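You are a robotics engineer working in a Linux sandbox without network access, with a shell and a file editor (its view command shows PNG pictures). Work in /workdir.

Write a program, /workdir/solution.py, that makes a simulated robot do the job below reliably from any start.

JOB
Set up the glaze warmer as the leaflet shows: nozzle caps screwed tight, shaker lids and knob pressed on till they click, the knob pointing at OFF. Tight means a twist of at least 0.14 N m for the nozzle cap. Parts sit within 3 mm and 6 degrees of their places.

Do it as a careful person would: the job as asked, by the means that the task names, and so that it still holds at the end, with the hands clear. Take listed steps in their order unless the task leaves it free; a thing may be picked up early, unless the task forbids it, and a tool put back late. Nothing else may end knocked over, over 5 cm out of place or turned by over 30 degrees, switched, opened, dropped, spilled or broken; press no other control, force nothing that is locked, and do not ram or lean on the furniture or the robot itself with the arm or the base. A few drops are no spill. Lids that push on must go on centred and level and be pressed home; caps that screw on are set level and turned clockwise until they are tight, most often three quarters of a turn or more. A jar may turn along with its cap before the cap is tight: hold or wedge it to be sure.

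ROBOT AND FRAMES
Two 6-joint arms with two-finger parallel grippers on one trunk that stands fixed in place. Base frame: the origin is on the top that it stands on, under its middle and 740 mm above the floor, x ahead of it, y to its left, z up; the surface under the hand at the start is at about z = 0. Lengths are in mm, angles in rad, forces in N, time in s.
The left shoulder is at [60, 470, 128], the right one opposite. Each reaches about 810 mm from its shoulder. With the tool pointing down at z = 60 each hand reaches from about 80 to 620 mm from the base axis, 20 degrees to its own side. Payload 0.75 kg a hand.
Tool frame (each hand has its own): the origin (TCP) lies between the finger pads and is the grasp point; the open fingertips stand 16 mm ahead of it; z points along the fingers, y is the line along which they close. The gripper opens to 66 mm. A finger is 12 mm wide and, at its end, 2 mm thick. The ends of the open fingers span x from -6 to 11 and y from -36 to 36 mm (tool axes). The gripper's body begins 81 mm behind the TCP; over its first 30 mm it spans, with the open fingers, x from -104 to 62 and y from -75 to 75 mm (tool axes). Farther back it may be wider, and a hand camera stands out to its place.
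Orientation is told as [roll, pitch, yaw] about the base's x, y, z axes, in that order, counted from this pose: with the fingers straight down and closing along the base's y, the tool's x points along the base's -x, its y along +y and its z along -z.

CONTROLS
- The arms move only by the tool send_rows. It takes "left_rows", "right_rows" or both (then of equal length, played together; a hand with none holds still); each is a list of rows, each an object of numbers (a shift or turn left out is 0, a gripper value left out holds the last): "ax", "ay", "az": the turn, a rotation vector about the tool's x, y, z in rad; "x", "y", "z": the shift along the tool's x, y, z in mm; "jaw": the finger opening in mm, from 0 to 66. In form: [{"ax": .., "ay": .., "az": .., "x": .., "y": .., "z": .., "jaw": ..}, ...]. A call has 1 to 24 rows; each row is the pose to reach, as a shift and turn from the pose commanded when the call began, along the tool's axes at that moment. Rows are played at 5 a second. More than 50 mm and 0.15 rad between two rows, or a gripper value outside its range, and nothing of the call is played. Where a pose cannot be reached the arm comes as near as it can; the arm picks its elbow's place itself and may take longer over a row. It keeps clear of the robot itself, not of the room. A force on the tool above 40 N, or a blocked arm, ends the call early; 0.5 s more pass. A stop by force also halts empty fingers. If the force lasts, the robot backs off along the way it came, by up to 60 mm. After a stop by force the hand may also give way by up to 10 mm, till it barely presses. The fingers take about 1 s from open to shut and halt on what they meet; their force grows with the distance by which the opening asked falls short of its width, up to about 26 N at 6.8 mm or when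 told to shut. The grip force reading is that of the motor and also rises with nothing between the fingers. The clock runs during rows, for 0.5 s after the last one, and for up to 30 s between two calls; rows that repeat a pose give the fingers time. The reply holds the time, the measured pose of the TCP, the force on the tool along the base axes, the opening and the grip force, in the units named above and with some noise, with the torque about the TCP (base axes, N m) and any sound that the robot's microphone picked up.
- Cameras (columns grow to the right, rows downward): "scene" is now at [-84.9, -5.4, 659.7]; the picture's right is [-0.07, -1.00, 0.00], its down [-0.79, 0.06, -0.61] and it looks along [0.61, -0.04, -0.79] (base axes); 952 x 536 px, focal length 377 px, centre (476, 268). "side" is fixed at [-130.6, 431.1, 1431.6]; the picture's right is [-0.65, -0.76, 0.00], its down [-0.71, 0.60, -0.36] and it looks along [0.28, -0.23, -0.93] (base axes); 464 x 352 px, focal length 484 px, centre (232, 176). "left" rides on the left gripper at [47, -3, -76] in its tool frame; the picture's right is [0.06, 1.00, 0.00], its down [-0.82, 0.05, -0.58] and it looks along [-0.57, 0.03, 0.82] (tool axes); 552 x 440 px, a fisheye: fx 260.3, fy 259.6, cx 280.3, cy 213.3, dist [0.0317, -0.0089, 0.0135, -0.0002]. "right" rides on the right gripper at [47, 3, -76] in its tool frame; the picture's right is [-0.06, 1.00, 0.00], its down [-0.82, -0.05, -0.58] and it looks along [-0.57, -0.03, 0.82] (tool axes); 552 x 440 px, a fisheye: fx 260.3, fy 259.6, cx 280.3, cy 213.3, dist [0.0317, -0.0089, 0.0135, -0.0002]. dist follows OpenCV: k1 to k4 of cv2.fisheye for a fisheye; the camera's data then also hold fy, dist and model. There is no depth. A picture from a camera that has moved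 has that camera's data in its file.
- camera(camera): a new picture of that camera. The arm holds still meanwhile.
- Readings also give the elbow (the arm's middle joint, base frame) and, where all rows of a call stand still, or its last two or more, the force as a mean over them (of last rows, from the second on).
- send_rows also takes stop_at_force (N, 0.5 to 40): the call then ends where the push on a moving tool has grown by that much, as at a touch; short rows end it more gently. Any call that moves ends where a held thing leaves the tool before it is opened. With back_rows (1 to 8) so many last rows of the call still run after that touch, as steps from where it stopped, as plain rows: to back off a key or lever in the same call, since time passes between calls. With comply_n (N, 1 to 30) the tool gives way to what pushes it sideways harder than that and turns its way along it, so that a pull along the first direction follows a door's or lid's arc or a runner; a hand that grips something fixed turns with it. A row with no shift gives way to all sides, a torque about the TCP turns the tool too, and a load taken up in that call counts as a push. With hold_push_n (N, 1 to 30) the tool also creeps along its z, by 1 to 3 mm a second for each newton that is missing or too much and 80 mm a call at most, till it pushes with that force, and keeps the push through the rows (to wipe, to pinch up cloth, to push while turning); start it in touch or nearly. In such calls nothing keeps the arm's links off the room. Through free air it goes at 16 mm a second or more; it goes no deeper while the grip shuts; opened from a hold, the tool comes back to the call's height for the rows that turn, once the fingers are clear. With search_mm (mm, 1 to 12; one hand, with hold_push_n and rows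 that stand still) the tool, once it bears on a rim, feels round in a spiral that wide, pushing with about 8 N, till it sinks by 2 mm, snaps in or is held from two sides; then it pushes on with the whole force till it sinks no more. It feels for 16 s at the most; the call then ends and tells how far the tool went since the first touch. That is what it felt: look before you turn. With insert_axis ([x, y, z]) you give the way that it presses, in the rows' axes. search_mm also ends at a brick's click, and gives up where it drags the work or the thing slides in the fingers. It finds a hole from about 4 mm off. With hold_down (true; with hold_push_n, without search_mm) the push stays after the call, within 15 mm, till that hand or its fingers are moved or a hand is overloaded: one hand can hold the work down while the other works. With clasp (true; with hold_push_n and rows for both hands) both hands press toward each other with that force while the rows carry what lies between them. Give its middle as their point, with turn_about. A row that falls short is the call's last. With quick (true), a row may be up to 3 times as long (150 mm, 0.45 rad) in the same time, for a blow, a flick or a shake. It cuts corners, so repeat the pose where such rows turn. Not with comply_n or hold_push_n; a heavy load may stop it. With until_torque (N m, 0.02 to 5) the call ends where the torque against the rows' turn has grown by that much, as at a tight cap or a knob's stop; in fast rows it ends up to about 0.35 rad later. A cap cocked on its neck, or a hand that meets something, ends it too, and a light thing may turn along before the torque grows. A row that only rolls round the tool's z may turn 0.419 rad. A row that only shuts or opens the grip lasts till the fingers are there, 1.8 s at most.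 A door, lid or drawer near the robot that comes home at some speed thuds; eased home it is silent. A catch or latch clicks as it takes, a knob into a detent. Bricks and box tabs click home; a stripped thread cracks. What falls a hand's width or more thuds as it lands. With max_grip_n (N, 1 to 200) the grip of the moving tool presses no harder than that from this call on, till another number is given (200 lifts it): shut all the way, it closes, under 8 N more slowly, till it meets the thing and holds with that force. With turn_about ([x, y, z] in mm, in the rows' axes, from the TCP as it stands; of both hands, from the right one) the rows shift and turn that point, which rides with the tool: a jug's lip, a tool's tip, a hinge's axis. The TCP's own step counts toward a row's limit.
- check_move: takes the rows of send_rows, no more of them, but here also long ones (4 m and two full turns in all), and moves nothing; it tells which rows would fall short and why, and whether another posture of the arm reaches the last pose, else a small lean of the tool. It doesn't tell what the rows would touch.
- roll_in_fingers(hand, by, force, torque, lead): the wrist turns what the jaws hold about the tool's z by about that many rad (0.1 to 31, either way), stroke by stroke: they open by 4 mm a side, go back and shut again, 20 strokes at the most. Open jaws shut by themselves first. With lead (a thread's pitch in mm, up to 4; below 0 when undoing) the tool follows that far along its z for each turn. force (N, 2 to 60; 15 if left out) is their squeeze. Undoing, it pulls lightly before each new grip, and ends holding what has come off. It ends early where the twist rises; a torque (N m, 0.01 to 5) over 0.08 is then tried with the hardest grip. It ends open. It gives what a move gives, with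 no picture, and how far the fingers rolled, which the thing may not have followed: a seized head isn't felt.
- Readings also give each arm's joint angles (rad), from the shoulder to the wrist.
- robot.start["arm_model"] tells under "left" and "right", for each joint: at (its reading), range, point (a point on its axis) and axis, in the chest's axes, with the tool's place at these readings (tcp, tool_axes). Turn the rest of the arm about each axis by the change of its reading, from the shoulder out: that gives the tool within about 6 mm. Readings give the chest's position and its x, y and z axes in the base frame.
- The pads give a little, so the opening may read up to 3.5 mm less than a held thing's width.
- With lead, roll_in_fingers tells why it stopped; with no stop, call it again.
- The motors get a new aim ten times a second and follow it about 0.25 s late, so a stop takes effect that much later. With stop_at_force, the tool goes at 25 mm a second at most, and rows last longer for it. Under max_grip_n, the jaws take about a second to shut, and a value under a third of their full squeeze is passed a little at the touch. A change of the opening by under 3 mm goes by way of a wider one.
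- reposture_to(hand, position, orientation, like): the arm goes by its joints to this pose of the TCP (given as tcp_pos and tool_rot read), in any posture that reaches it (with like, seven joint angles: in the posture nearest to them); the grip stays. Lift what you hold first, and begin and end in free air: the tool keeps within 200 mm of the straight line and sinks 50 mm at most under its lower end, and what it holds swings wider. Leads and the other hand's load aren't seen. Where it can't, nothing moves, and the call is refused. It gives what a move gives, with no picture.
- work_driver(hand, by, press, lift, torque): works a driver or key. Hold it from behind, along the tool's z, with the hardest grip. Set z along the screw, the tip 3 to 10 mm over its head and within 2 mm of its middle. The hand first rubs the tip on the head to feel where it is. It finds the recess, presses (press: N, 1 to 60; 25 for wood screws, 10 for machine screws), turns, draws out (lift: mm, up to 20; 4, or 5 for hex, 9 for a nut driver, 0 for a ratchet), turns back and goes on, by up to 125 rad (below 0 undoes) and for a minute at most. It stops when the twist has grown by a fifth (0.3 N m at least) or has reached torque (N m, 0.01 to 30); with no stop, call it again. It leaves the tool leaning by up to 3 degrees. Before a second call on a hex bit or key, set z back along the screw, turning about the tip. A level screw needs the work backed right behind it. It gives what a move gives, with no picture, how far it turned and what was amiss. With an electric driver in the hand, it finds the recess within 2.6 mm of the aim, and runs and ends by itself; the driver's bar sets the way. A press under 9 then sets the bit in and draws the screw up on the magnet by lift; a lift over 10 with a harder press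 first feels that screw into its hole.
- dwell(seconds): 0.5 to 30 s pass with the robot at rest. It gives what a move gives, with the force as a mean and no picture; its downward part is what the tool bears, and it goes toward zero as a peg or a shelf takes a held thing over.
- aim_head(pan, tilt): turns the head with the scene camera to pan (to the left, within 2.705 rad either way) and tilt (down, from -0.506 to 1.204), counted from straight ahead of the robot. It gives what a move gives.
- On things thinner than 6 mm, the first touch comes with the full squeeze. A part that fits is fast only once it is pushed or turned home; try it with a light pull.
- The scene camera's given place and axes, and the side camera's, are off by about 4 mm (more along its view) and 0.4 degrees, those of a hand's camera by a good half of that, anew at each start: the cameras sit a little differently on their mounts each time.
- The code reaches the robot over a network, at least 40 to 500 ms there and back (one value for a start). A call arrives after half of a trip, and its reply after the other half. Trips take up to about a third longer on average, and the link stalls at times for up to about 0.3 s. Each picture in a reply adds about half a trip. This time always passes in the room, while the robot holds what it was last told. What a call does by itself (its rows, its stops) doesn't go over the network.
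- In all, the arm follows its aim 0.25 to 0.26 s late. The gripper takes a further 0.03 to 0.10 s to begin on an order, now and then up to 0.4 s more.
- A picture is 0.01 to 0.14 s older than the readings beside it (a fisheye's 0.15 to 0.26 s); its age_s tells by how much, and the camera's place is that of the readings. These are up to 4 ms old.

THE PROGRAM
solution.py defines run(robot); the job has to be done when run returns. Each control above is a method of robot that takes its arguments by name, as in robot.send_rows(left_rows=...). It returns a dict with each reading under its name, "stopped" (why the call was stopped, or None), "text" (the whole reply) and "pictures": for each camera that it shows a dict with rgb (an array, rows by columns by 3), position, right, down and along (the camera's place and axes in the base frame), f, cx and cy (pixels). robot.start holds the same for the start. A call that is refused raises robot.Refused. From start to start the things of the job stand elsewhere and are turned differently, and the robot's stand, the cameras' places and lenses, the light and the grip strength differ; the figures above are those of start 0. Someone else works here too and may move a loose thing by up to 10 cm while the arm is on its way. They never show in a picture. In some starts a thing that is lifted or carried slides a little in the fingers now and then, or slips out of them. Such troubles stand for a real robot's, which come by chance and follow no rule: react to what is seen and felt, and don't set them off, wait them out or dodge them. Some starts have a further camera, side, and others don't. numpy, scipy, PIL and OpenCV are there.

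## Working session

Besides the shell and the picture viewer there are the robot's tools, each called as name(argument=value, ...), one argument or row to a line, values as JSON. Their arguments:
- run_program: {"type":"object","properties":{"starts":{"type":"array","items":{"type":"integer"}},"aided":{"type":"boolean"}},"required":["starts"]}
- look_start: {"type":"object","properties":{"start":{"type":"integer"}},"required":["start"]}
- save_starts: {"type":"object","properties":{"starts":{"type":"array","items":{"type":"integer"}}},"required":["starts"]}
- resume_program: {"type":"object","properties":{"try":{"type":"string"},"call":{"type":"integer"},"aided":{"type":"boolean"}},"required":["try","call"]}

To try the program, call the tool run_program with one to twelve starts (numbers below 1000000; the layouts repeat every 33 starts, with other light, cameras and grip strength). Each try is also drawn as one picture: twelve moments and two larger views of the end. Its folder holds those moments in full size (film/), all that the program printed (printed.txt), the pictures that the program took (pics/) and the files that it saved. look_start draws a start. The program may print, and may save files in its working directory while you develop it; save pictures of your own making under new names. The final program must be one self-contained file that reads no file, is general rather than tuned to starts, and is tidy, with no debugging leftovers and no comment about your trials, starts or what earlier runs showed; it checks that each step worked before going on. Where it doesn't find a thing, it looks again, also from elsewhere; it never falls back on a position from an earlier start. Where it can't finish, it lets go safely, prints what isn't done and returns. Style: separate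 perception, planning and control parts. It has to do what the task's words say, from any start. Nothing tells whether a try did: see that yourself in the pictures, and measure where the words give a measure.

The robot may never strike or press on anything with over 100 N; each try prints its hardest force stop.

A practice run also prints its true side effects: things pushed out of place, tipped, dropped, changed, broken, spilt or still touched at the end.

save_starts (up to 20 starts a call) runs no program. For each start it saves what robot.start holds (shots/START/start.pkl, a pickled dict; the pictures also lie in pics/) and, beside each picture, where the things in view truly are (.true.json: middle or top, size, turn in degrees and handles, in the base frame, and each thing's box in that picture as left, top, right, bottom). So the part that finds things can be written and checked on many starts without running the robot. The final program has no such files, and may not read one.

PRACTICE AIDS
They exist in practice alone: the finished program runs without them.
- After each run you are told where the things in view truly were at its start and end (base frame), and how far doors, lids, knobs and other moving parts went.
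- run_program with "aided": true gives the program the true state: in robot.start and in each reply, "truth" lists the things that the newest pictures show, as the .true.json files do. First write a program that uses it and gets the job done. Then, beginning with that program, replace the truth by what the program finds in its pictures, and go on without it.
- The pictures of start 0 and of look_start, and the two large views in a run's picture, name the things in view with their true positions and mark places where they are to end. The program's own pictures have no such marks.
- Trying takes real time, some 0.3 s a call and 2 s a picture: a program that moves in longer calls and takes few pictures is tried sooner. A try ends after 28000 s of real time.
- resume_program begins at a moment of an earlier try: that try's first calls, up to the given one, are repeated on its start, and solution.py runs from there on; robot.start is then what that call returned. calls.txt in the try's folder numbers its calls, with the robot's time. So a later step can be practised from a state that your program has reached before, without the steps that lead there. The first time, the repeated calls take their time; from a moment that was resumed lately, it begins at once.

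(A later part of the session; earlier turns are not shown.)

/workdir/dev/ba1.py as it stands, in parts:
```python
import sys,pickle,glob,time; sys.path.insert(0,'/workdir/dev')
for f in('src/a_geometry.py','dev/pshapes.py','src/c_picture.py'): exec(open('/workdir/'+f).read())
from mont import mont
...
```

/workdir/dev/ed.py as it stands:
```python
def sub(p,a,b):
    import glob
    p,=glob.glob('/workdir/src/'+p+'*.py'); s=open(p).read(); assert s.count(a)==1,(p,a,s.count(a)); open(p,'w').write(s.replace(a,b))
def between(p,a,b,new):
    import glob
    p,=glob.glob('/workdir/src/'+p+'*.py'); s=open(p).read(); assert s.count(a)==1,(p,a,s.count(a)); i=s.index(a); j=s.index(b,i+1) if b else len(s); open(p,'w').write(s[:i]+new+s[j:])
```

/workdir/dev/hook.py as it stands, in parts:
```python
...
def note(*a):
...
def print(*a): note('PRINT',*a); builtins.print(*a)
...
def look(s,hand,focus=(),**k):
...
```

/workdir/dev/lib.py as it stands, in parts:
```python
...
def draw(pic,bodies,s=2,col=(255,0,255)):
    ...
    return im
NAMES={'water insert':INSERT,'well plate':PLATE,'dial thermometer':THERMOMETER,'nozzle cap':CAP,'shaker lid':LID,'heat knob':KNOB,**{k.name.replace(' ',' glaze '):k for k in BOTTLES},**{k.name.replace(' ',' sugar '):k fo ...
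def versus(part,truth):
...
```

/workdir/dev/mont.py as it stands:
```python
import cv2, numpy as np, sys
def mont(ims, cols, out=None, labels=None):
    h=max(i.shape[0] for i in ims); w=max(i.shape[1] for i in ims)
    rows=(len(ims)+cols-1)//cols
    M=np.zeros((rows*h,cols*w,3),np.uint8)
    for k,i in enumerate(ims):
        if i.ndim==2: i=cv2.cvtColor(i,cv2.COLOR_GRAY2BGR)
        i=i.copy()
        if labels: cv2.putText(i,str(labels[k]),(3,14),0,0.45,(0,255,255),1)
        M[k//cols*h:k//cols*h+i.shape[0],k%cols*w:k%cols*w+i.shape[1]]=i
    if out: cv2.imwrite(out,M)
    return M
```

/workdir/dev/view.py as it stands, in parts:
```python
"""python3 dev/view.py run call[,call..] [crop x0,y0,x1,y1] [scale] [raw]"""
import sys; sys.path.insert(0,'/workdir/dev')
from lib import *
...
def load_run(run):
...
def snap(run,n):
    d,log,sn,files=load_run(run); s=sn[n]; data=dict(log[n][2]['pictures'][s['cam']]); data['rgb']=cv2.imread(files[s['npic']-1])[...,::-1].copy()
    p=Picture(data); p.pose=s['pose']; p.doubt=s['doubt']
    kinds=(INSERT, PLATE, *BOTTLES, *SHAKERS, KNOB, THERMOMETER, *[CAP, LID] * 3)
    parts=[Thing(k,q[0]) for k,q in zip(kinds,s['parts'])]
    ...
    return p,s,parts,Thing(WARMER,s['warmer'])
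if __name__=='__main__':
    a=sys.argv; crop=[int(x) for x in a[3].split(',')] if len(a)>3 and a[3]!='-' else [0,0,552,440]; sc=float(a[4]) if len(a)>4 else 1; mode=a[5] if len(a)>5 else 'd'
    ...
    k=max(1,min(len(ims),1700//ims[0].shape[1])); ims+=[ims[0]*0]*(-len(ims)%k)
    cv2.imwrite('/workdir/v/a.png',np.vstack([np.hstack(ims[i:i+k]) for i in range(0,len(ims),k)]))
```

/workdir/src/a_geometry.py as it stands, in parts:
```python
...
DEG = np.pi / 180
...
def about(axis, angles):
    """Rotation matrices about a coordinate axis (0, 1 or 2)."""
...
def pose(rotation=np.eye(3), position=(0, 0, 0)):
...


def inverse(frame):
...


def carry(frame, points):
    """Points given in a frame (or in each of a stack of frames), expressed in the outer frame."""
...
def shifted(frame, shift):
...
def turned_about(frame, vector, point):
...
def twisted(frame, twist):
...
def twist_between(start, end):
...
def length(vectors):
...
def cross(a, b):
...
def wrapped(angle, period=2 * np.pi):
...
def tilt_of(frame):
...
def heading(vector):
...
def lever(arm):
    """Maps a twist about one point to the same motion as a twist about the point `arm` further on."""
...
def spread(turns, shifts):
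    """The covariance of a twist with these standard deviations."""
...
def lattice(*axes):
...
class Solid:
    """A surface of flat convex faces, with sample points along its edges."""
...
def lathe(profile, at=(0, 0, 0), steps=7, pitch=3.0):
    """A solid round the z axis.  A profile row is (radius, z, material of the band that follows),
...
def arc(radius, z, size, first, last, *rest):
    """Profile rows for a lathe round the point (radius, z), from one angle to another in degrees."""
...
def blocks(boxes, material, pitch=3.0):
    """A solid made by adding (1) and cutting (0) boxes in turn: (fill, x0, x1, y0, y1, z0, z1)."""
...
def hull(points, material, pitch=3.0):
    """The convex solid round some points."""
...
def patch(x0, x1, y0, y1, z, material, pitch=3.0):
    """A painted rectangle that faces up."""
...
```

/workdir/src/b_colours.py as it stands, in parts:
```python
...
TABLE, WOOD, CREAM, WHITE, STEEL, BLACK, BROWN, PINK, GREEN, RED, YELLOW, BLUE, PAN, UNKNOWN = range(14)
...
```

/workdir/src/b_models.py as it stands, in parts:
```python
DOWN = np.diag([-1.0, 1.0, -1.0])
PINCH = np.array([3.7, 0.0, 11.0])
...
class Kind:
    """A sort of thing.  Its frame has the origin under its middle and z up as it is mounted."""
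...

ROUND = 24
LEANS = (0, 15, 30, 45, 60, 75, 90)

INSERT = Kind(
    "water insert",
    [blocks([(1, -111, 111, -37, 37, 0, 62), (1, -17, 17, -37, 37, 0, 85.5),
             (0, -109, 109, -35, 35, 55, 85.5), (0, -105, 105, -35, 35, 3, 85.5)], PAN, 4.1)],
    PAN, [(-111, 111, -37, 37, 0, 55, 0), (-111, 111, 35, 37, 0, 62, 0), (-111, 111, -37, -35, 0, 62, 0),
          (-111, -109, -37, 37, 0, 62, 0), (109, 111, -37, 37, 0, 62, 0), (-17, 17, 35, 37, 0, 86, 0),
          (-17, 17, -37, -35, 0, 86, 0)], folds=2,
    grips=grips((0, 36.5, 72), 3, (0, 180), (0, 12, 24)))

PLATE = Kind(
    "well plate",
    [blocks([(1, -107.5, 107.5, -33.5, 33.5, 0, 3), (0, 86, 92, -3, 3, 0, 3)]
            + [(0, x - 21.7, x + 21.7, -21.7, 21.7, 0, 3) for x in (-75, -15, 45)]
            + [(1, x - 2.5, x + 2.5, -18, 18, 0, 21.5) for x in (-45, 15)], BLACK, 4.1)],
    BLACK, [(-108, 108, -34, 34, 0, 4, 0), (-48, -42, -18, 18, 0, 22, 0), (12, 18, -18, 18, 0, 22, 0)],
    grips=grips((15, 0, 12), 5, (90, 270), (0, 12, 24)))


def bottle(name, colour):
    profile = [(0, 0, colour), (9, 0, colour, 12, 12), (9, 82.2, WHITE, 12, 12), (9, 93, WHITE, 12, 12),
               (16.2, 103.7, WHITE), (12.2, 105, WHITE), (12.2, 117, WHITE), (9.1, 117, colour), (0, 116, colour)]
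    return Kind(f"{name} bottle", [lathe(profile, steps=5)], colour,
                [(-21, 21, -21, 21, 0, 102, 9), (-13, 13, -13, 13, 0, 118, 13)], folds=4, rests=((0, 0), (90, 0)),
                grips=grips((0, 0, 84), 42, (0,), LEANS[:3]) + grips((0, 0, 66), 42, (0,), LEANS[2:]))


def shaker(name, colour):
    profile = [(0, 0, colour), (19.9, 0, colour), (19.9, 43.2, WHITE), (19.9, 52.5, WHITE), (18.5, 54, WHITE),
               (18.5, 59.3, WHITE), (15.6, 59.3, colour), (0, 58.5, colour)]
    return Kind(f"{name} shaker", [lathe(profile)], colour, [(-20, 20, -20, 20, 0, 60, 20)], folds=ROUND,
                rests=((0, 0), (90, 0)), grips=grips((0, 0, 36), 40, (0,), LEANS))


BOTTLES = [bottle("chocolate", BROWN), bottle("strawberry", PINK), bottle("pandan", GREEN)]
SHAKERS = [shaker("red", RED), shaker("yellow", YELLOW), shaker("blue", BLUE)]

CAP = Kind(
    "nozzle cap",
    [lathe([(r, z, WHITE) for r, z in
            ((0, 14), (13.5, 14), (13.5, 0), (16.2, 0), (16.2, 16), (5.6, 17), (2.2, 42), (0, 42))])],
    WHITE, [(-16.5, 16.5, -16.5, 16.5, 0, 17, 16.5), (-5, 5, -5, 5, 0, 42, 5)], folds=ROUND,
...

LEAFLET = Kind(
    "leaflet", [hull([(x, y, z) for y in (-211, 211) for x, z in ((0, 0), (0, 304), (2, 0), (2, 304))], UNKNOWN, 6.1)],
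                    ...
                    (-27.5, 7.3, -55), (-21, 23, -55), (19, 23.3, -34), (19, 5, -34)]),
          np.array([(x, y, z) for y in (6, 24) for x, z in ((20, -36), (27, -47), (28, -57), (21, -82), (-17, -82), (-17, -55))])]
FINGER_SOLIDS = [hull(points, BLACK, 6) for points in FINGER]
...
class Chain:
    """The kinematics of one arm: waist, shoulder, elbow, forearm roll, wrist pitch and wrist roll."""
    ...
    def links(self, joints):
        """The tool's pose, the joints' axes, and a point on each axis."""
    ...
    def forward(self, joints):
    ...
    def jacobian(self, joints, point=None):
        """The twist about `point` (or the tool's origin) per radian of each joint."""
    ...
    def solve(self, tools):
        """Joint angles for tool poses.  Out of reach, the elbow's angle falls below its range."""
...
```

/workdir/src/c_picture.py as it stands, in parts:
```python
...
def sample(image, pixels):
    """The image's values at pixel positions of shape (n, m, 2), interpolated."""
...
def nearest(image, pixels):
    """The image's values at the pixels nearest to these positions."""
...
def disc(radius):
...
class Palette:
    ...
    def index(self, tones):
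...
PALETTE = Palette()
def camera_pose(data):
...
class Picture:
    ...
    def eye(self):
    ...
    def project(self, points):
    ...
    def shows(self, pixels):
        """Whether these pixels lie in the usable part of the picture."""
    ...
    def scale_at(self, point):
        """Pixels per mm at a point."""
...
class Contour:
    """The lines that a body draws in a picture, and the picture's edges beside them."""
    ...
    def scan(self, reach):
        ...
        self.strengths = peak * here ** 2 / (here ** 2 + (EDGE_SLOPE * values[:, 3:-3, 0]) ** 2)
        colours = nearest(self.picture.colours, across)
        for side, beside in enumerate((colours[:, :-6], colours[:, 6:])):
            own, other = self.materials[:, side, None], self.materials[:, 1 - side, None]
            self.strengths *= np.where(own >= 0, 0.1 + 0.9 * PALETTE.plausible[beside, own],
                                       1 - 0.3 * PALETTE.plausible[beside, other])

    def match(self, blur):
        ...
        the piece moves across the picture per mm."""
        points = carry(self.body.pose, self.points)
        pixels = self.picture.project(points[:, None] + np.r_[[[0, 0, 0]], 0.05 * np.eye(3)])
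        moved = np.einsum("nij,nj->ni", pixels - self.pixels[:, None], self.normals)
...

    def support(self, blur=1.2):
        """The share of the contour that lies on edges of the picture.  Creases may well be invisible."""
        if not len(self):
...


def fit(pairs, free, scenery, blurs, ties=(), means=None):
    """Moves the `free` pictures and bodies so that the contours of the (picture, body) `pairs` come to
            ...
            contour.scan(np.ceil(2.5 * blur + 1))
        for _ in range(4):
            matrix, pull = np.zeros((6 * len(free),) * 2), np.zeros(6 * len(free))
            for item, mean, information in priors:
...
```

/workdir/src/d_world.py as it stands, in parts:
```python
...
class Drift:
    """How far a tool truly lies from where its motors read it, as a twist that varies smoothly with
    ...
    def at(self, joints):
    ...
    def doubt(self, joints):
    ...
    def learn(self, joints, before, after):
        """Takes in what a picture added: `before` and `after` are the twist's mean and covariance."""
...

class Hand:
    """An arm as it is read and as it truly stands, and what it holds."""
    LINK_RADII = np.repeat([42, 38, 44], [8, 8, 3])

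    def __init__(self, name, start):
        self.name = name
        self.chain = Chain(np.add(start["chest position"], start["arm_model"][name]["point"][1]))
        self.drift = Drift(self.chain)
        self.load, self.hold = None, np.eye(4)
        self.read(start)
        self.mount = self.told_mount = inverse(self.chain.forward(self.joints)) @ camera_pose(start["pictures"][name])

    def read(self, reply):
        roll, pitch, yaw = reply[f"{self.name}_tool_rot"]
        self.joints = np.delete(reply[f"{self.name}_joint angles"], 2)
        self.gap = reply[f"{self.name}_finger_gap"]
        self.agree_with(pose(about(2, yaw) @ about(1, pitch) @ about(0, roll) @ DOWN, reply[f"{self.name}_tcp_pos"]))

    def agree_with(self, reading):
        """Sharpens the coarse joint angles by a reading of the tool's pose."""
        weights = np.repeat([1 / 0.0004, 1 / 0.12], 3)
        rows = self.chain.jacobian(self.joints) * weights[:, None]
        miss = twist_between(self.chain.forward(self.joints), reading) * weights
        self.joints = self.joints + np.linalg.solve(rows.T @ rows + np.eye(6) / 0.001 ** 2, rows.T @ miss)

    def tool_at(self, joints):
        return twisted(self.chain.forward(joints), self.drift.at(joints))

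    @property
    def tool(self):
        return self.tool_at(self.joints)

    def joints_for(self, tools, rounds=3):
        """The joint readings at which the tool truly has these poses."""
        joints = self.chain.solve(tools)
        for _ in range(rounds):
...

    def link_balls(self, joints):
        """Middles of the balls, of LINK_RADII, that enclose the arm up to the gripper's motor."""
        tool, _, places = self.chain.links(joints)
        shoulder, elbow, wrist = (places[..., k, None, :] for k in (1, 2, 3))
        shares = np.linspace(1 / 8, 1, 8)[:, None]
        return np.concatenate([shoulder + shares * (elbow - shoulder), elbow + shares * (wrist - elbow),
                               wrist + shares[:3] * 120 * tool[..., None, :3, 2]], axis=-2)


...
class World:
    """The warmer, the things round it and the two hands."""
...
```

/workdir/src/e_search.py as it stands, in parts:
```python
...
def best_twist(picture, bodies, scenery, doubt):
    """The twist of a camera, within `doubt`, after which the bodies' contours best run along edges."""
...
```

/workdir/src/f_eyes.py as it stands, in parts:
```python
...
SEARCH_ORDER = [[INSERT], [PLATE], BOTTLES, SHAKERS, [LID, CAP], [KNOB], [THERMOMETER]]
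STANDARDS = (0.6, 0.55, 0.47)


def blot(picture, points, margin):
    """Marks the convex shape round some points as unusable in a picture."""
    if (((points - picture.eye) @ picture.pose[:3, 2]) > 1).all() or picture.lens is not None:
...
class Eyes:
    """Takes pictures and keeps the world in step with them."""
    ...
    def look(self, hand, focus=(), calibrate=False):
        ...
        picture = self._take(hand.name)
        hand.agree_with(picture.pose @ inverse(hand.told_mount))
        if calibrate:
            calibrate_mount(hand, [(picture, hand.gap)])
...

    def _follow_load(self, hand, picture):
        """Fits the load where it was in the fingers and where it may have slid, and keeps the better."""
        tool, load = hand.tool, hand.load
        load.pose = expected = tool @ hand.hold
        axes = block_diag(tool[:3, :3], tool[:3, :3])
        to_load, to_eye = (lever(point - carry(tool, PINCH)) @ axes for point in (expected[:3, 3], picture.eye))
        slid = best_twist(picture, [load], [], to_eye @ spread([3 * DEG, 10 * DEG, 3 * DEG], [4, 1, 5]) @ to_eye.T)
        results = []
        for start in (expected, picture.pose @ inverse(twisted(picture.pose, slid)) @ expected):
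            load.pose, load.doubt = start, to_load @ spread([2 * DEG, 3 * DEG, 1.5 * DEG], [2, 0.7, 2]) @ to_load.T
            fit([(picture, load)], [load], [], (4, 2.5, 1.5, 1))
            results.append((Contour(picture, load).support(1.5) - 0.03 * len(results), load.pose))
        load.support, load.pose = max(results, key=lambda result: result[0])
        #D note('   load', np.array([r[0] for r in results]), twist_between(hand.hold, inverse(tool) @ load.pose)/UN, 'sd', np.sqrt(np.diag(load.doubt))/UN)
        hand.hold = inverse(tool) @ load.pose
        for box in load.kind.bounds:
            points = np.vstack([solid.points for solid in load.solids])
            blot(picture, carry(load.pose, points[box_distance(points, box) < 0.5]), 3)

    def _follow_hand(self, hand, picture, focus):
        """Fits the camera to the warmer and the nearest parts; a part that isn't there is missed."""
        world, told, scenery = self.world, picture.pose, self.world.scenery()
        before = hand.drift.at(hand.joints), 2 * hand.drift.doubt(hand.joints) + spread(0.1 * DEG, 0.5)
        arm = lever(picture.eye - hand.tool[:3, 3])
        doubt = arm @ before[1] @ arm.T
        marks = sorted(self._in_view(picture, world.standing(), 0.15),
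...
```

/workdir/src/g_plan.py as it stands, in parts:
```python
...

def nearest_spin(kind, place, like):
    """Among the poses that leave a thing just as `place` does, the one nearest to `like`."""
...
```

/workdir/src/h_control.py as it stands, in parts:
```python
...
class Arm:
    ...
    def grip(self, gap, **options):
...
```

```bash
cd /workdir; cp -r src /tmp/src_old; python3 - <<'E'
import sys; sys.path.insert(0,'dev')
from ed import *
between('b_models','INSERT = Kind(','LEAFLET = Kind(','''INSERT = Kind(
    "water insert",
    [lathe([(0, 0, PAN), (4, 0, PAN, 107.5, 34), *arc(3, 59.6, 1, 0, 180, PAN, 107.5, 34), (0, 4, PAN, 107.5, 34),
            (0, 4, PAN)], steps=2, pitch=4.1),
     *[lathe([(1.5, 59.6, PAN, 15.9, 0), *arc(0, 84.5, 1.5, 0, 90, PAN, 15.9, 0)], (0, y, 0), 2) for y in (-36.2, 36.2)]],
    PAN, [(-111.5, 111.5, -38, 38, 0, 52, 0), (-111.5, 111.5, 35.5, 38, 0, 61, 0), (-111.5, 111.5, -38, -35.5, 0, 61, 0),
          (-111.5, -109, -38, 38, 0, 61, 0), (109, 111.5, -38, 38, 0, 61, 0), (-17.5, 17.5, 34.5, 38, 0, 86, 0),
          (-17.5, 17.5, -38, -34.5, 0, 86, 0)], folds=2,
    grips=grips((0, 36.2, 72), 4, (0, 180), (0, 12, 24)))

PLATE = Kind(
    "well plate",
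    [blocks([(1, -107.4, 107.4, -33.2, 33.2, 0, 3.8), (0, 85.7, 91.7, -3, 3, 0, 3.8)]
            + [(0, x - 21.7, x + 21.7, -21.7, 21.7, 0, 3.8) for x in (-74.8, -15, 44.9)]
            + [(1, x - 2.5, x + 2.5, -17.5, 17.5, 0, 22) for x in (-45, 15)], BLACK, 4.1)],
    BLACK, [(-108, 108, -34, 34, 0, 4, 0), (-48, -42, -18, 18, 0, 22, 0), (12, 18, -18, 18, 0, 22, 0)],
    grips=grips((15, 0, 13), 5, (90, 270), (0, 12, 24)))


def bottle(name, colour):
    profile = [(0, 0, colour), (9.6, 0, colour, 11.4, 11.4), (9.6, 83.5, WHITE, 11.4, 11.4), (9.6, 92, WHITE, 11.4, 11.4),
               (11, 99, WHITE, 8.2, 8.2), (15, 103, WHITE), (15.8, 106, WHITE), (11.9, 106, WHITE),
               *arc(10.6, 116.7, 1.3, 0, 180, WHITE), (9.3, 114.6, colour), (0, 114.6, colour)]
    return Kind(f"{name} bottle", [lathe(profile, steps=5)], colour,
                [(-21, 21, -21, 21, 0, 102, 9), (-13, 13, -13, 13, 0, 118, 13)], folds=4, rests=((0, 0), (90, 0)),
                grips=grips((0, 0, 84), 42, (0,), LEANS[:3]) + grips((0, 0, 68), 42, (0,), LEANS[2:]))


def shaker(name, colour):
    profile = [(0, 0, colour), (19.95, 0, colour), (19.95, 44.5, WHITE), (19.95, 51.7, WHITE), (17.9, 51.7, WHITE),
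               *arc(16.9, 59, 1, 0, 180, WHITE), (15.9, 54, colour), (0, 54, colour)]
    return Kind(f"{name} shaker", [lathe(profile)], colour, [(-20, 20, -20, 20, 0, 60, 20)], folds=ROUND,
                rests=((0, 0), (90, 0)), grips=grips((0, 0, 36), 40, (0,), LEANS))


BOTTLES = [bottle("chocolate", BROWN), bottle("strawberry", PINK), bottle("pandan", GREEN)]
SHAKERS = [shaker("red", RED), shaker("yellow", YELLOW), shaker("blue", BLUE)]

CAP = Kind(
    "nozzle cap",
    [lathe([(r, z, WHITE) for r, z in
            ((0, 14), (13.5, 14), (13.5, 0), (16.2, 0), (15.9, 15.8), (6, 16.1), (2, 42), (0, 42))])],
    WHITE, [(-16.5, 16.5, -16.5, 16.5, 0, 17, 16.5), (-5, 5, -5, 5, 0, 42, 5)], folds=ROUND,
    rests=((0, 0), (90, 0), (117, 0)), grips=grips((0, 0, 9), 32.6, (0,), LEANS + (7,)), squat=True)

LID = Kind(
    "shaker lid",
    [lathe([(r, z, STEEL) for r, z in ((0, 0), (21.5, 0), (21.5, 13.1), (16.5, 16), (0, 16))], steps=8)],
    STEEL, [(-21.5, 21.5, -21.5, 21.5, 0, 16, 21.5)], folds=ROUND,
    grips=grips((0, 0, 8), 43, (0,), LEANS[:4]), squat=True)
# The lid's top has one hole in the middle and two rings of holes round it.
LID_TOP, HOLE_PITCH = 16.0, 6.0

THERMOMETER = Kind(
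    "thermometer",
    [lathe([(r, z, STEEL) for r, z in
            ((0, 0), (1.2, 0), (2.4, 12), (2.4, 42), (7, 42), (7, 66.5), (16.2, 66.5), (16.2, 77), (0, 77))], steps=6)],
    STEEL, [(-16.5, 16.5, -16.5, 16.5, 66, 77, 16.5), (-7, 7, -7, 7, 42, 66, 7), (-3, 3, -3, 3, 0, 42, 3)],
    folds=ROUND, rests=((77.3, 0),), grips=grips((0, 0, 71.5), 33, (0,), LEANS + (38,)))

KNOB = Kind(
    "heat knob",
    [lathe([(0, 0, BLACK), (16, 0, BLACK), (16, 5.2, BLACK), (0, 5.2, BLACK)]),
     hull([(x, y, z) for x, y in ((-15.2, -6), (-15.2, 6), (9.2, -6), (9.2, 6), (18.4, 0)) for z in (5.2, 21)], BLACK),
     patch(1.5, 16, -1.7, 1.7, 21.2, WHITE)],
    BLACK, [(-16, 16, -16, 16, 0, 6, 16), (-15, 19, -6.5, 6.5, 0, 21, 3)], rests=((0, 0), (121, 90), (121, -90)),
    grips=grips((0, 0, 14), 12.4, (0, 180), LEANS) + grips((0, 0, 5), 32, (0, 40, 140, 180, 220, 320), LEANS[2:], 2),
    squat=True)

BOARD_TOP, DECK_TOP, WARMER_TOP = 12.0, 44.0, 92.0
RINGS = [(-53.2, y, DECK_TOP) for y in (98.2, 38.2, -21.8)]
SHAFT = (-44.1, -92, DECK_TOP)

WARMER = Kind(
    "warmer",
    [blocks([(1, -89.6, 89.6, -134, 134, BOARD_TOP, DECK_TOP), (1, -5.2, 89.6, -134, 134, BOARD_TOP, WARMER_TOP - 0.3),
             (0, 3.2, 81, -113.4, 113.4, 34, WARMER_TOP - 0.3)], CREAM, 4),
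     *[lathe([(24.6, 0, kind.colour), (24.6, 11, kind.colour), (20.7, 11, kind.colour), (20.7, 0, kind.colour)], place)
       for place, kind in zip(RINGS, SHAKERS)],
     *[Solid([[(-5.4, y + 15, 80.3), (-5.4, y - 15, 80.3), (-5.4, y - 15, 87.5), (-5.4, y + 15, 87.5)]], kind.colour)
       for y, kind in zip((75, 15, -45), BOTTLES)],
     patch(-85.9, -9.5, -126.5, -57, DECK_TOP + 0.3, BLACK),
     lathe([(7.9, 0, STEEL), (7.9, 1.6, STEEL), (2.4, 1.6, STEEL), (2.4, 12.2, STEEL), (0, 12.2, STEEL)], SHAFT, 4),
     lathe([(10, 0, WOOD, 144.7, 409.6), (10, BOARD_TOP, WOOD, 144.7, 409.6), (0, BOARD_TOP, WOOD)], (50, 0, 0), 3, 7.3),
     lathe([(12, BOARD_TOP, WOOD), (12, 58, WOOD), (3.5, 58, BLACK), (0, 58, BLACK)], (170, -330, 0), 5)],
    CREAM, [(-105, 205, -420, 420, 0, BOARD_TOP, 10), (20, 70, 190, 380, 0, 20, 0), (-90, 90, -135, 135, 0, DECK_TOP, 0),
            (-6, 90, -135, 135, 0, WARMER_TOP, 0), (158, 182, -342, -318, 0, 58, 12), (-47, -41, -95, -89, 0, 56, 3),
            *[(x - 24.5, x + 24.5, y - 24.5, y + 24.5, 0, z + 11, 24.5) for x, y, z in RINGS]])
GROUND_BOXES = 4

''')
sub('b_models',"np.array([(x, y, z) for y in (6, 24) for x, z in ((20, -36), (27, -47), (28, -57), (21, -82), (-17, -82), (-17, -55))])]",
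 "np.array([(x, y, z) for y in (6, 25.5) for x, z in ((20, -36), (28, -47), (29, -55), (21, -82), (-17, -82), (-17, -55))])]")
sub('c_picture','''            self.strengths *= np.where(own >= 0, 0.1 + 0.9 * PALETTE.plausible[beside, own],''','''            self.strengths *= np.where(own >= 0, leeway + (1 - leeway) * PALETTE.plausible[beside, own],''')
sub('c_picture','''        colours = nearest(self.picture.colours, across)
''','''        colours = nearest(self.picture.colours, across)
        # Close to a camera things lie in the gripper's shade, so their colours tell less.
        leeway = np.clip(130 / length(carry(self.body.pose, self.points) - self.picture.eye) - 0.5, 0.1, 0.7)[:, None]
''')
sub('c_picture','''def fit(pairs,''','''class Holes:
    """The dark holes in a lid's top as they show in a picture; they are matched like a contour."""
    GRID = lattice(np.arange(-20, 20, 0.25), np.arange(-20, 20, 0.25), [LID_TOP]).reshape(160, 160, 3)

    def __init__(self, picture, body):
        self.picture, self.body, self.points = picture, body, np.zeros((0, 3))
        pixels = picture.project(carry(body.pose, self.GRID))
        grey = sample(picture.contrast, pixels)[..., 0]
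        shade = cv2.GaussianBlur(grey, (0, 0), 2.5) / cv2.GaussianBlur(grey, (0, 0), 6)
        ringed = cv2.erode(cv2.GaussianBlur(grey, (0, 0), 2), disc(9) - np.pad(disc(7), 2)) > 1.03 * grey
        spots = self.GRID[(shade == cv2.erode(shade, disc(8))) & (shade < 0.96) & ringed & picture.shows(pixels)]
        if len(spots) < 12:
            return
        offsets = (spots - spots[:, None]) @ [1, 1j, 0]
        radii = np.minimum(np.rint(abs(offsets) / HOLE_PITCH), 2) * HOLE_PITCH
        phases = np.angle((radii * np.exp(12j * np.angle(offsets))).sum(1, keepdims=True)) / 12
        ideal = radii * np.exp(1j * (np.angle(offsets) - wrapped(np.angle(offsets) - phases, np.pi / 6)))
        closeness = np.maximum(1.8 - abs(ideal - offsets), 0)
        middle = closeness.sum(1).argmax()
        found = closeness[middle] > 0
        if found.sum() >= 14:
            self.points = np.repeat([(hole.real, hole.imag, LID_TOP) for hole in ideal[middle, found]], 2, axis=0)
            self.pixels = np.repeat(picture.project(carry(body.pose, spots[found])), 2, axis=0)
            self.normals, self.extent = np.tile(np.eye(2), (found.sum(), 1)), np.full(len(self.points), np.inf)

    def __len__(self):
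        return len(self.points)

    def match(self, blur):
        points, moved, rates = displacement(self)
        return points, -moved, 3 / (1 + (moved / (2 * blur)) ** 2), rates


def displacement(contour):
    """Where a contour's points are now, how far they have moved across it in the picture since it was
    scanned, and how far they move per mm."""
    points = carry(contour.body.pose, contour.points)
    pixels = contour.picture.project(points[:, None] + np.r_[[[0, 0, 0]], 0.05 * np.eye(3)])
    moved = np.einsum("nij,nj->ni", pixels - contour.pixels[:, None], contour.normals)
    return points, moved[:, 0], (moved[:, 1:] - moved[:, :1]) / 0.05


def fit(pairs,''')
between('c_picture','''        points = carry(self.body.pose, self.points)
        pixels = self.picture.project(points[:, None]''','''    def support(''','''        points, moved, rates = displacement(self)
        gaps = self.offsets - moved[:, None]
        odds = self.strengths ** 2 * np.exp(-0.5 * (gaps / blur) ** 2)
        total = odds.sum(1) + 1e-9
        return points, (odds * gaps).sum(1) / total, total / (total + 0.1), rates

''')
sub('c_picture','''        for _ in range(4):
            matrix, pull''','''        contours += filter(len, (Holes(picture, body) for picture, body in pairs
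                                 if body.solids is LID.solids and picture.scale_at(body.pose[:3, 3]) > 1.3))
        for _ in range(4):
            matrix, pull''')
E
cat > dev/hold.py <<'E'
"""replays looks of a run with the current code: python3 dev/hold.py run first last"""
import sys; sys.path.insert(0,'/workdir/dev')
from view import *
import lib
np.set_printoptions(formatter={'float':lambda x:'%5.1f'%x})
UN=np.r_[DEG,DEG,DEG,1,1,1]
def replay(run,a,b,verbose=True):
    d,log,sn,files=load_run(run); W=World(log[0][2]); pl=[t['centre'] for t in log[0][2]['truth'] if t['name']=='well plate'][0]; org=np.array([pl[0]-45,pl[1]-285,0])
    class R:
        def camera(s,camera):
            data=dict(log[k][2]['pictures'][camera]); data['rgb']=cv2.imread(files[sn[k]['npic']-1])[...,::-1].copy(); return {'pictures':{camera:data}}
    E=Eyes(R(),W); ks=[k for k in sn if a<=k<=b]; s=sn[ks[0]]; W.warmer.pose,W.leaflet.pose=s['warmer'],s['leaflet']; W.warmer.known=W.leaflet.known=True; ims={}
    for t,q in zip(W.parts,s['parts']):
        t.pose,t.known,t.seated=q[:3]; t.doubt=spread([.1*DEG,.1*DEG,DEG],[1,1,.15]) if tilt_of(t.pose)<.02 and not t.seated else spread(DEG,1.5)
        if len(q)>3: t.doubt=q[3]
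    for h in W.hands:
        for k in [k for k in sn if k<=a and sn[k]['cam']==h.name][-12:]:
            s=sn[k]; h.mount=s['mount']; h.drift.learn(s['joints'],(h.drift.at(s['joints']),h.drift.doubt(s['joints'])+spread(DEG,3)),(twist_between(h.chain.forward(s['joints']),s['pose']@inverse(h.mount)),spread(.3*DEG,1)))
    for k in ks:
        s=sn[k]; j=k
        while log[j][0]=='camera': j-=1
        for h in W.hands: h.read(log[j][2])
        h,=[x for x in W.hands if x.name==s['cam']]
        if s['load'] is not None and not h.load:
            while log[j][2].get(h.name+'_finger_gap',0)<h.gap+3: j-=1
            q=h.joints; h.read(log[j][2]); h.take_hold(W.parts[s['load']]); h.joints,h.gap=q,s['gap']
        if s['load'] is None and h.load: t=h.load; h.load=None; t.seated=s['parts'][W.parts.index(t)][2]; t.doubt=spread(1.5*DEG,2)
        p=E.look(h,[W.parts[i] for i in s['focus']])
        if h.load: h.load.pose=h.tool@h.hold
        ims[k]=draw(p,[W.warmer]+[t for t in W.parts if t.known],1.5) if len(sys.argv)>4 and str(k) in sys.argv[4].split(',') else None
        for t in [h.load] if h.load else [W.parts[i] for i in s['focus']]:
            c=[x for x in log[k][2]['truth'] if NAMES.get(x['name']) is t.kind]
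            if not c: continue
            me=carry(inverse(W.warmer.pose),t.centre)+org; x=min(c,key=lambda x:length(me-x['centre']))
            print(k,t.kind.name[:6],'sup %.2f w %.2f'%(t.support,W.warmer.support),'err',me-x['centre'],'tilt %.1f %d'%(tilt_of(t.pose)/DEG,x['tilt']),*(['yaw %.1f'%wrapped(heading((inverse(W.warmer.pose)@t.pose)[:3,0])/DEG-x['yaw'],90)] if t.kind.folds<9 else []),*(['hold',twist_between(h.seized,h.hold)/UN,'S' if h.seized is h.hold else ''] if h.load else []))
    ims=[i for i in ims.values() if i is not None]
    if ims: mont(ims,2,'/workdir/v/a.png')
if __name__=='__main__': replay(sys.argv[1],int(sys.argv[2]),int(sys.argv[3]))
E
python3 - <<'E'
import sys; sys.path.insert(0,'/workdir/dev')
from ed import *
between('d_world','class Hand:','    def tool_at(','''class Hand:
    """An arm as it is read and as it truly stands, and what it holds.  `hold` is the load's pose in
    the tool's frame as last seen, `seized` the one in which it was gripped or to which it has slid."""
    LINK_RADII = np.repeat([40, 38, 44], [8, 8, 3])

    def __init__(self, name, start):
        self.name = name
        self.chain = Chain(np.add(start["chest position"], start["arm_model"][name]["point"][1]))
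        self.drift = Drift(self.chain)
        self.load, self.hold, self.seized = None, np.eye(4), np.eye(4)
        self.read(start)
        self.mount = self.told_mount = inverse(self.chain.forward(self.joints)) @ camera_pose(start["pictures"][name])

    def read(self, reply):
        """Takes in a reply's readings; the tool's pose sharpens the coarse joint angles."""
        roll, pitch, yaw = reply[f"{self.name}_tool_rot"]
        reading = pose(about(2, yaw) @ about(1, pitch) @ about(0, roll) @ DOWN, reply[f"{self.name}_tcp_pos"])
        joints = np.delete(reply[f"{self.name}_joint angles"], 2)
        weights = np.repeat([1 / 0.0004, 1 / 0.12], 3)
        rows = self.chain.jacobian(joints) * weights[:, None]
        miss = twist_between(self.chain.forward(joints), reading) * weights
        self.joints = joints + np.linalg.solve(rows.T @ rows + np.eye(6) / 0.001 ** 2, rows.T @ miss)
        self.gap = reply[f"{self.name}_finger_gap"]
        self.twist = -reading[:3, 2] @ reply[f"{self.name}_torque"]

    def take_hold(self, part):
        """Notes that the fingers have closed on a part, which squares it to their pads."""
        seen, kind = inverse(self.tool) @ part.pose, part.kind
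        holds = [nearest_spin(kind, inverse(grip.pose), seen) for grip in kind.grips]
        moves = [twist_between(pose(position=PINCH), seen @ inverse(hold) @ pose(position=PINCH)) for hold in holds]
        best = np.argmin(length(moves * np.repeat([60, 1], 3)))
        hold = shifted(turned_about(holds[best], moves[best][1] * Y, PINCH), moves[best][3:] * [1, 0, 1])
        self.load, self.hold, self.seized, part.seated = part, hold, hold.copy(), False

''')
sub('d_world','''        shares = np.linspace(1 / 8, 1, 8)[:, None]
        return np.concatenate([shoulder + shares * (elbow - shoulder), elbow + shares * (wrist - elbow),
                               wrist + shares[:3] * 120 * tool[..., None, :3, 2]], axis=-2)''','''        upper = elbow - shoulder
        crank = 0.96 * upper - 0.19 * cross(axes[..., 1, None, :], upper)
        shares = np.linspace(0, 1, 8)[:, None]
        return np.concatenate([shoulder + (0.1 + 0.9 * shares) * crank, elbow + shares * (wrist - elbow),
                               wrist + shares[1:4] * 105 * tool[..., None, :3, 2]], axis=-2)''')
sub('d_world',"tool, _, places = self.chain.links(joints)","tool, axes, places = self.chain.links(joints)")
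s=open('/workdir/src/g_plan.py').read(); i=s.index('def nearest_spin'); ns=s[i:]; open('/workdir/src/g_plan.py','w').write(s[:i].rstrip()+'\n')
sub('b_models','ROUND = 24\n',ns+'\n\nROUND = 24\n')
sub('f_eyes','''        hand.agree_with(picture.pose @ inverse(hand.told_mount))
''','')
between('f_eyes','    def _follow_load(','        for box in load.kind.bounds','''    def _follow_load(self, hand, picture):
        """Fits the load where it was gripped; if it fits clearly better elsewhere, it has slid."""
        tool, load, scenery = hand.tool, hand.load, self.world.scenery()
        axes = block_diag(tool[:3, :3], tool[:3, :3])

        def doubt_at(point, doubt):
            arm = lever(point - carry(tool, PINCH)) @ axes
            return arm @ doubt @ arm.T

        def fitted(start, doubt, blurs):
            load.pose, load.doubt = start, doubt_at(start[:3, 3], doubt)
            fit([(picture, load)], [load], scenery, blurs)
            return Contour(picture, load, scenery).support(), inverse(tool) @ load.pose

        load.pose = expected = tool @ hand.hold
        twist = best_twist(picture, [load], scenery, doubt_at(picture.eye, SLIDE))
        slid = [fitted(start, SLIDE / 3, (4, 2.5, 1.5, 1))
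                for start in (expected, picture.pose @ inverse(twisted(picture.pose, twist)) @ expected)]
        load.support, hand.hold = fitted(tool @ hand.seized, FIRM, (2.5, 1.5, 1))
        support, hold = max(slid, key=lambda result: result[0])
        #D note('   load %.2f' % load.support, twist_between(hand.seized, hand.hold)/UN, '%.2f' % support, twist_between(hand.seized, hold)/UN)
        if support > load.support + 0.07:
            load.support, hand.hold, hand.seized = support, hold, hold
        load.pose = tool @ hand.hold
''')
sub('f_eyes','STANDARDS = (0.6, 0.55, 0.47)\n','''STANDARDS = (0.6, 0.55, 0.47)
# How far a load may be from where it was gripped, about the pinch: if it sits firm, and if it slides.
FIRM = spread([0.5 * DEG, 0.7 * DEG, 0.5 * DEG], [0.6, 0.3, 0.6])
SLIDE = spread([2 * DEG, 10 * DEG, 2 * DEG], [4, 0.8, 5])
''')
E
export OMP_NUM_THREADS=1; (python3 dev/hold.py 005_21 88 152;  python3 dev/hold.py 005_21 225 265) > /tmp/a.txt 2>&1 & (python3 dev/hold.py 005_8 26 78; python3 dev/hold.py 005_13 153 247) > /tmp/b.txt 2>&1; wait; cat /tmp/a.txt /tmp/b.txt
```

```text
88 blue s sup 0.85 w 0.91 err [ -0.4   0.1  -0.1] tilt 0.1 0
90 blue s sup 0.86 w 0.91 err [ -0.5   0.0  -0.0] tilt 0.2 0
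96 blue s sup 0.84 w 0.95 err [ -0.6  -0.1  -0.3] tilt 0.6 1 hold [  0.7   0.4  -0.1   0.3  -0.6   1.6] 
98 blue s sup 0.87 w 0.80 err [ -0.7  -0.3   0.3] tilt 3.8 4 hold [  0.5   2.5  -0.0   1.8  -0.3   1.3] 
104 blue s sup 0.85 w 0.78 err [ -0.3   0.0   0.4] tilt 0.1 0 hold [  0.5   2.4  -0.1   1.7  -0.3   1.3] 
109 blue s sup 0.83 w 0.78 err [ -0.3   0.2   0.1] tilt 0.2 0 hold [  0.4   2.4  -0.1   1.6  -0.3   1.4] 
112 blue s sup 0.86 w 0.79 err [  0.3   0.2  -0.2] tilt 2.9 3 hold [  0.6   2.6  -0.1   1.8  -0.4   1.3] 
116 blue s sup 0.79 w 0.79 err [  0.4  -0.5  -0.1] tilt 6.7 7 hold [  0.5   2.4  -0.1   1.6  -0.3   1.4] 
122 blue s sup 0.74 w 0.78 err [ -0.6  -0.2   0.1] tilt 8.6 9 hold [  0.1   3.1  -0.1   2.1  -0.1   1.3] 
124 blue s sup 0.78 w 0.79 err [ -0.4  -0.6  -0.2] tilt 8.5 9 hold [  0.2   3.2  -0.1   2.1  -0.1   1.3] 
127 blue s sup 0.80 w 0.80 err [  0.0   0.1   1.0] tilt 13.0 13 hold [  0.2   3.3  -0.0   2.3  -0.1   1.3] 
132 blue s sup 0.81 w 0.82 err [ -0.2   0.0   0.2] tilt 14.0 14 hold [  0.1   3.3  -0.1   2.2  -0.1   1.3] 
137 blue s sup 0.81 w 0.83 err [  0.1  -1.1  -0.9] tilt 16.1 17 hold [  0.1   3.3  -0.0   2.3  -0.1   1.4] 
142 blue s sup 0.81 w 0.83 err [ -0.1   0.0   0.4] tilt 17.4 18 hold [  0.2   3.3  -0.0   2.3  -0.1   1.3] 
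147 blue s sup 0.73 w 0.83 err [  0.3  -0.6   0.3] tilt 26.2 27 hold [  0.0   5.3  -0.1   3.5  -0.1   1.3] 
149 blue s sup 0.75 w 0.82 err [ -0.3  -0.9  -0.3] tilt 24.2 25 hold [  0.0   0.0   0.0   0.0   0.0   0.0] S
152 blue s sup 0.35 w 0.70 err [  6.0  47.9  12.8] tilt 23.8 113
225 shaker sup 0.87 w 0.94 err [  0.8   0.1  -0.1] tilt 0.3 0
227 shaker sup 0.85 w 0.94 err [  0.9  -0.1  -0.2] tilt 0.4 0
233 shaker sup 0.78 w 0.95 err [  0.7  -0.3  -0.1] tilt 0.7 0 hold [  0.4  -0.4   0.5  -0.5  -0.1   0.0] 
235 shaker sup 0.67 w 0.80 err [ -0.8   0.1   0.3] tilt 2.3 2 hold [  0.3  -0.5  -0.2  -0.5  -0.1   0.2] 
241 shaker sup 0.67 w 0.77 err [  0.0  -0.2  -0.4] tilt 5.0 5 hold [  0.2  -0.6   1.4  -0.5  -0.1   0.0] 
246 shaker sup 0.64 w 0.77 err [ -0.3  -0.2  -0.2] tilt 4.2 4 hold [  0.2  -0.5   1.7  -0.4  -0.0   0.1] 
251 shaker sup 0.66 w 0.77 err [ -0.1  -0.6  -0.3] tilt 5.0 5 hold [  0.7  -0.5   0.5  -0.5  -0.1   0.1] 
257 shaker sup 0.59 w 0.77 err [ -0.4  -0.2   0.2] tilt 3.7 3 hold [  0.3  -0.3   0.4  -0.5  -0.0   0.2] 
263 shaker sup 0.70 w 0.71 err [ -0.4   0.2   1.7] tilt 5.7 5 hold [  0.8  -0.5   0.2  -0.5  -0.2   0.1] 
265 shaker sup 0.75 w 0.71 err [ -0.0  -0.8   0.6] tilt 5.8 6 hold [  0.5  -0.6   1.9  -0.5  -0.1   0.0] 
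26 water  sup 0.81 w 0.86 err [  0.8  -0.3  -1.1] tilt 0.6 0 yaw 0.8
28 water  sup 0.74 w nan err [  0.3  -0.4  -0.9] tilt 0.5 0 yaw 0.9
34 water  sup 0.75 w nan err [  0.5  -0.0  -2.9] tilt 2.0 2 yaw -0.2 hold [  0.0   0.0   0.0   0.0   0.0   0.0] S
36 water  sup 0.83 w 0.85 err [  0.5   0.2  -1.3] tilt 3.2 3 yaw 0.8 hold [  1.5   1.0  -0.3   1.2  -1.9  -2.3] 
42 water  sup 0.84 w 0.88 err [  1.0  -0.0  -3.9] tilt 1.9 2 yaw -0.2 hold [  0.8   0.2  -0.2   0.2  -0.9  -0.0] 
47 water  sup 0.88 w 0.87 err [  0.6   0.9  -1.8] tilt 4.7 5 yaw 1.2 hold [  0.0   0.0   0.0   0.0   0.0   0.0] S
53 water  sup 0.88 w 0.84 err [  0.8   0.4  -1.6] tilt 2.2 2 yaw 0.7 hold [  0.3  -0.1   0.0  -0.1  -0.4   0.2] 
59 water  sup 0.79 w 0.84 err [  1.0   0.1  -3.1] tilt 1.2 2 yaw 0.5 hold [ -0.2  -1.4   0.5  -1.8   0.5   0.9] 
65 water  sup 0.86 w 0.86 err [  1.0   0.8  -1.6] tilt 1.1 1 yaw 1.4 hold [ -0.0  -0.4   0.0  -0.5  -0.0  -0.0] 
67 water  sup 0.76 w 0.85 err [  1.1   0.4  -1.8] tilt 1.5 1 yaw 0.6 hold [ -0.3  -1.3   0.3  -1.7   0.5   0.4] 
73 water  sup 0.78 w 0.81 err [  1.3  -0.3  -2.0] tilt 0.4 1 yaw 0.4 hold [ -0.3  -1.5   0.4  -1.9   0.6   0.6] 
78 water  sup 0.85 w 0.74 err [  1.8  -0.1  -2.1] tilt 0.4 2 yaw 0.4 hold [ -0.0  -1.4   0.4  -1.7   0.2   0.3] 
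153 pandan sup 0.75 w 0.87 err [  0.1  -0.2  -1.6] tilt 0.2 0 yaw -0.5
155 pandan sup 0.85 w 0.83 err [ -0.1  -0.1  -1.3] tilt 0.2 0 yaw -0.5
161 pandan sup 0.82 w 0.81 err [  0.5   0.5  -1.0] tilt 1.7 1 yaw -0.5 hold [  0.3   0.3   0.0   0.5  -0.4  -0.1] 
163 pandan sup 0.83 w 0.88 err [  0.2   0.1  -0.5] tilt 3.0 2 yaw 0.1 hold [  0.1   0.8  -0.2   1.2  -0.1  -0.1] 
169 pandan sup 0.84 w 0.88 err [ -0.1   0.0  -0.3] tilt 0.8 1 yaw -0.3 hold [  0.2   0.9  -0.2   1.5  -0.2   0.0] 
174 pandan sup 0.83 w 0.89 err [ -0.5   0.5   0.1] tilt 1.1 1 yaw 0.1 hold [  0.2   1.2  -0.0   1.9  -0.2   0.0] 
179 pandan sup 0.81 w 0.88 err [ -0.2   0.4  -0.4] tilt 0.9 1 yaw 0.0 hold [  0.1   0.6  -0.3   0.8  -0.0  -0.1] 
184 pandan sup 0.86 w 0.88 err [ -0.7   0.6  -0.6] tilt 1.2 1 yaw -0.2 hold [  0.2   0.9  -0.1   1.5  -0.3  -0.0] 
190 pandan sup 0.81 w 0.89 err [  0.3   0.5  -0.0] tilt 0.7 1 yaw -0.1 hold [  0.2   0.8  -0.2   1.3  -0.2  -0.1] 
192 pandan sup 0.79 w 0.86 err [ -0.1   0.1   0.4] tilt 0.7 1 yaw -0.1 hold [  0.1   0.8  -0.3   1.5  -0.0  -0.5] 
195 pandan sup 0.86 w 0.86 err [ -0.0   0.7   0.7] tilt 0.6 0 yaw -0.1
198 nozzle sup 0.88 w 0.90 err [  0.8  -1.7  -0.4] tilt 0.2 0
200 nozzle sup 0.92 w 0.97 err [  0.2  -0.3  -0.3] tilt 0.2 0
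204 nozzle sup 0.89 w 0.97 err [ -0.3  -0.7   0.0] tilt 1.0 1 hold [  0.0  -0.4  -0.0  -0.4  -0.0  -1.7] 
206 nozzle sup 0.82 w 0.89 err [  0.6  -1.3   5.8] tilt 3.7 1 hold [  0.0  -0.4   0.0  -0.4   0.0  -1.7] 
210 nozzle sup 0.44 w 0.88 err [  1.9  -2.6  12.9] tilt 5.7 0
212 nozzle sup 0.66 w 0.88 err [  0.1  -1.5   8.3] tilt 5.9 0
214 nozzle sup 0.85 w 0.85 err [ -0.5   0.3   6.0] tilt 4.6 0
219 nozzle sup 0.79 w 0.89 err [  1.4  -0.7   4.2] tilt 2.8 0 hold [ -0.4  -0.9  -0.1  -0.4  -0.0  -0.5] 
221 nozzle sup 0.77 w 0.94 err [  0.1   0.5   0.7] tilt 4.4 4 hold [ -0.4  -0.8  -0.1  -0.6  -0.0  -0.5] 
227 nozzle sup 0.79 w 0.94 err [  0.1  -0.1   0.1] tilt 1.0 1 hold [ -0.4  -0.7  -0.0  -0.6   0.0  -0.3] 
232 nozzle sup 0.79 w 0.94 err [ -0.8   0.3   0.3] tilt 1.4 2 hold [ -0.5  -0.8  -0.0  -0.7   0.0  -0.3] 
234 nozzle sup 0.80 w 0.94 err [ -0.1  -0.5  -0.1] tilt 1.5 2 hold [ -0.5  -0.9  -0.0  -0.7   0.1  -0.4] 
239 nozzle sup 0.82 w 0.93 err [ -0.4   0.2   0.1] tilt 1.6 2 hold [ -0.5  -0.8  -0.1  -0.7   0.1  -0.2] 
245 nozzle sup 0.79 w 0.93 err [ -0.4   0.3   0.9] tilt 0.1 0 hold [ -0.5   0.8  -0.1  -0.5   0.1  -0.6] 
247 nozzle sup 0.79 w 0.94 err [ -0.2   0.0   0.8] tilt 0.4 0 hold [ -0.6   0.5  -0.0  -0.4   0.1  -0.5] 
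```

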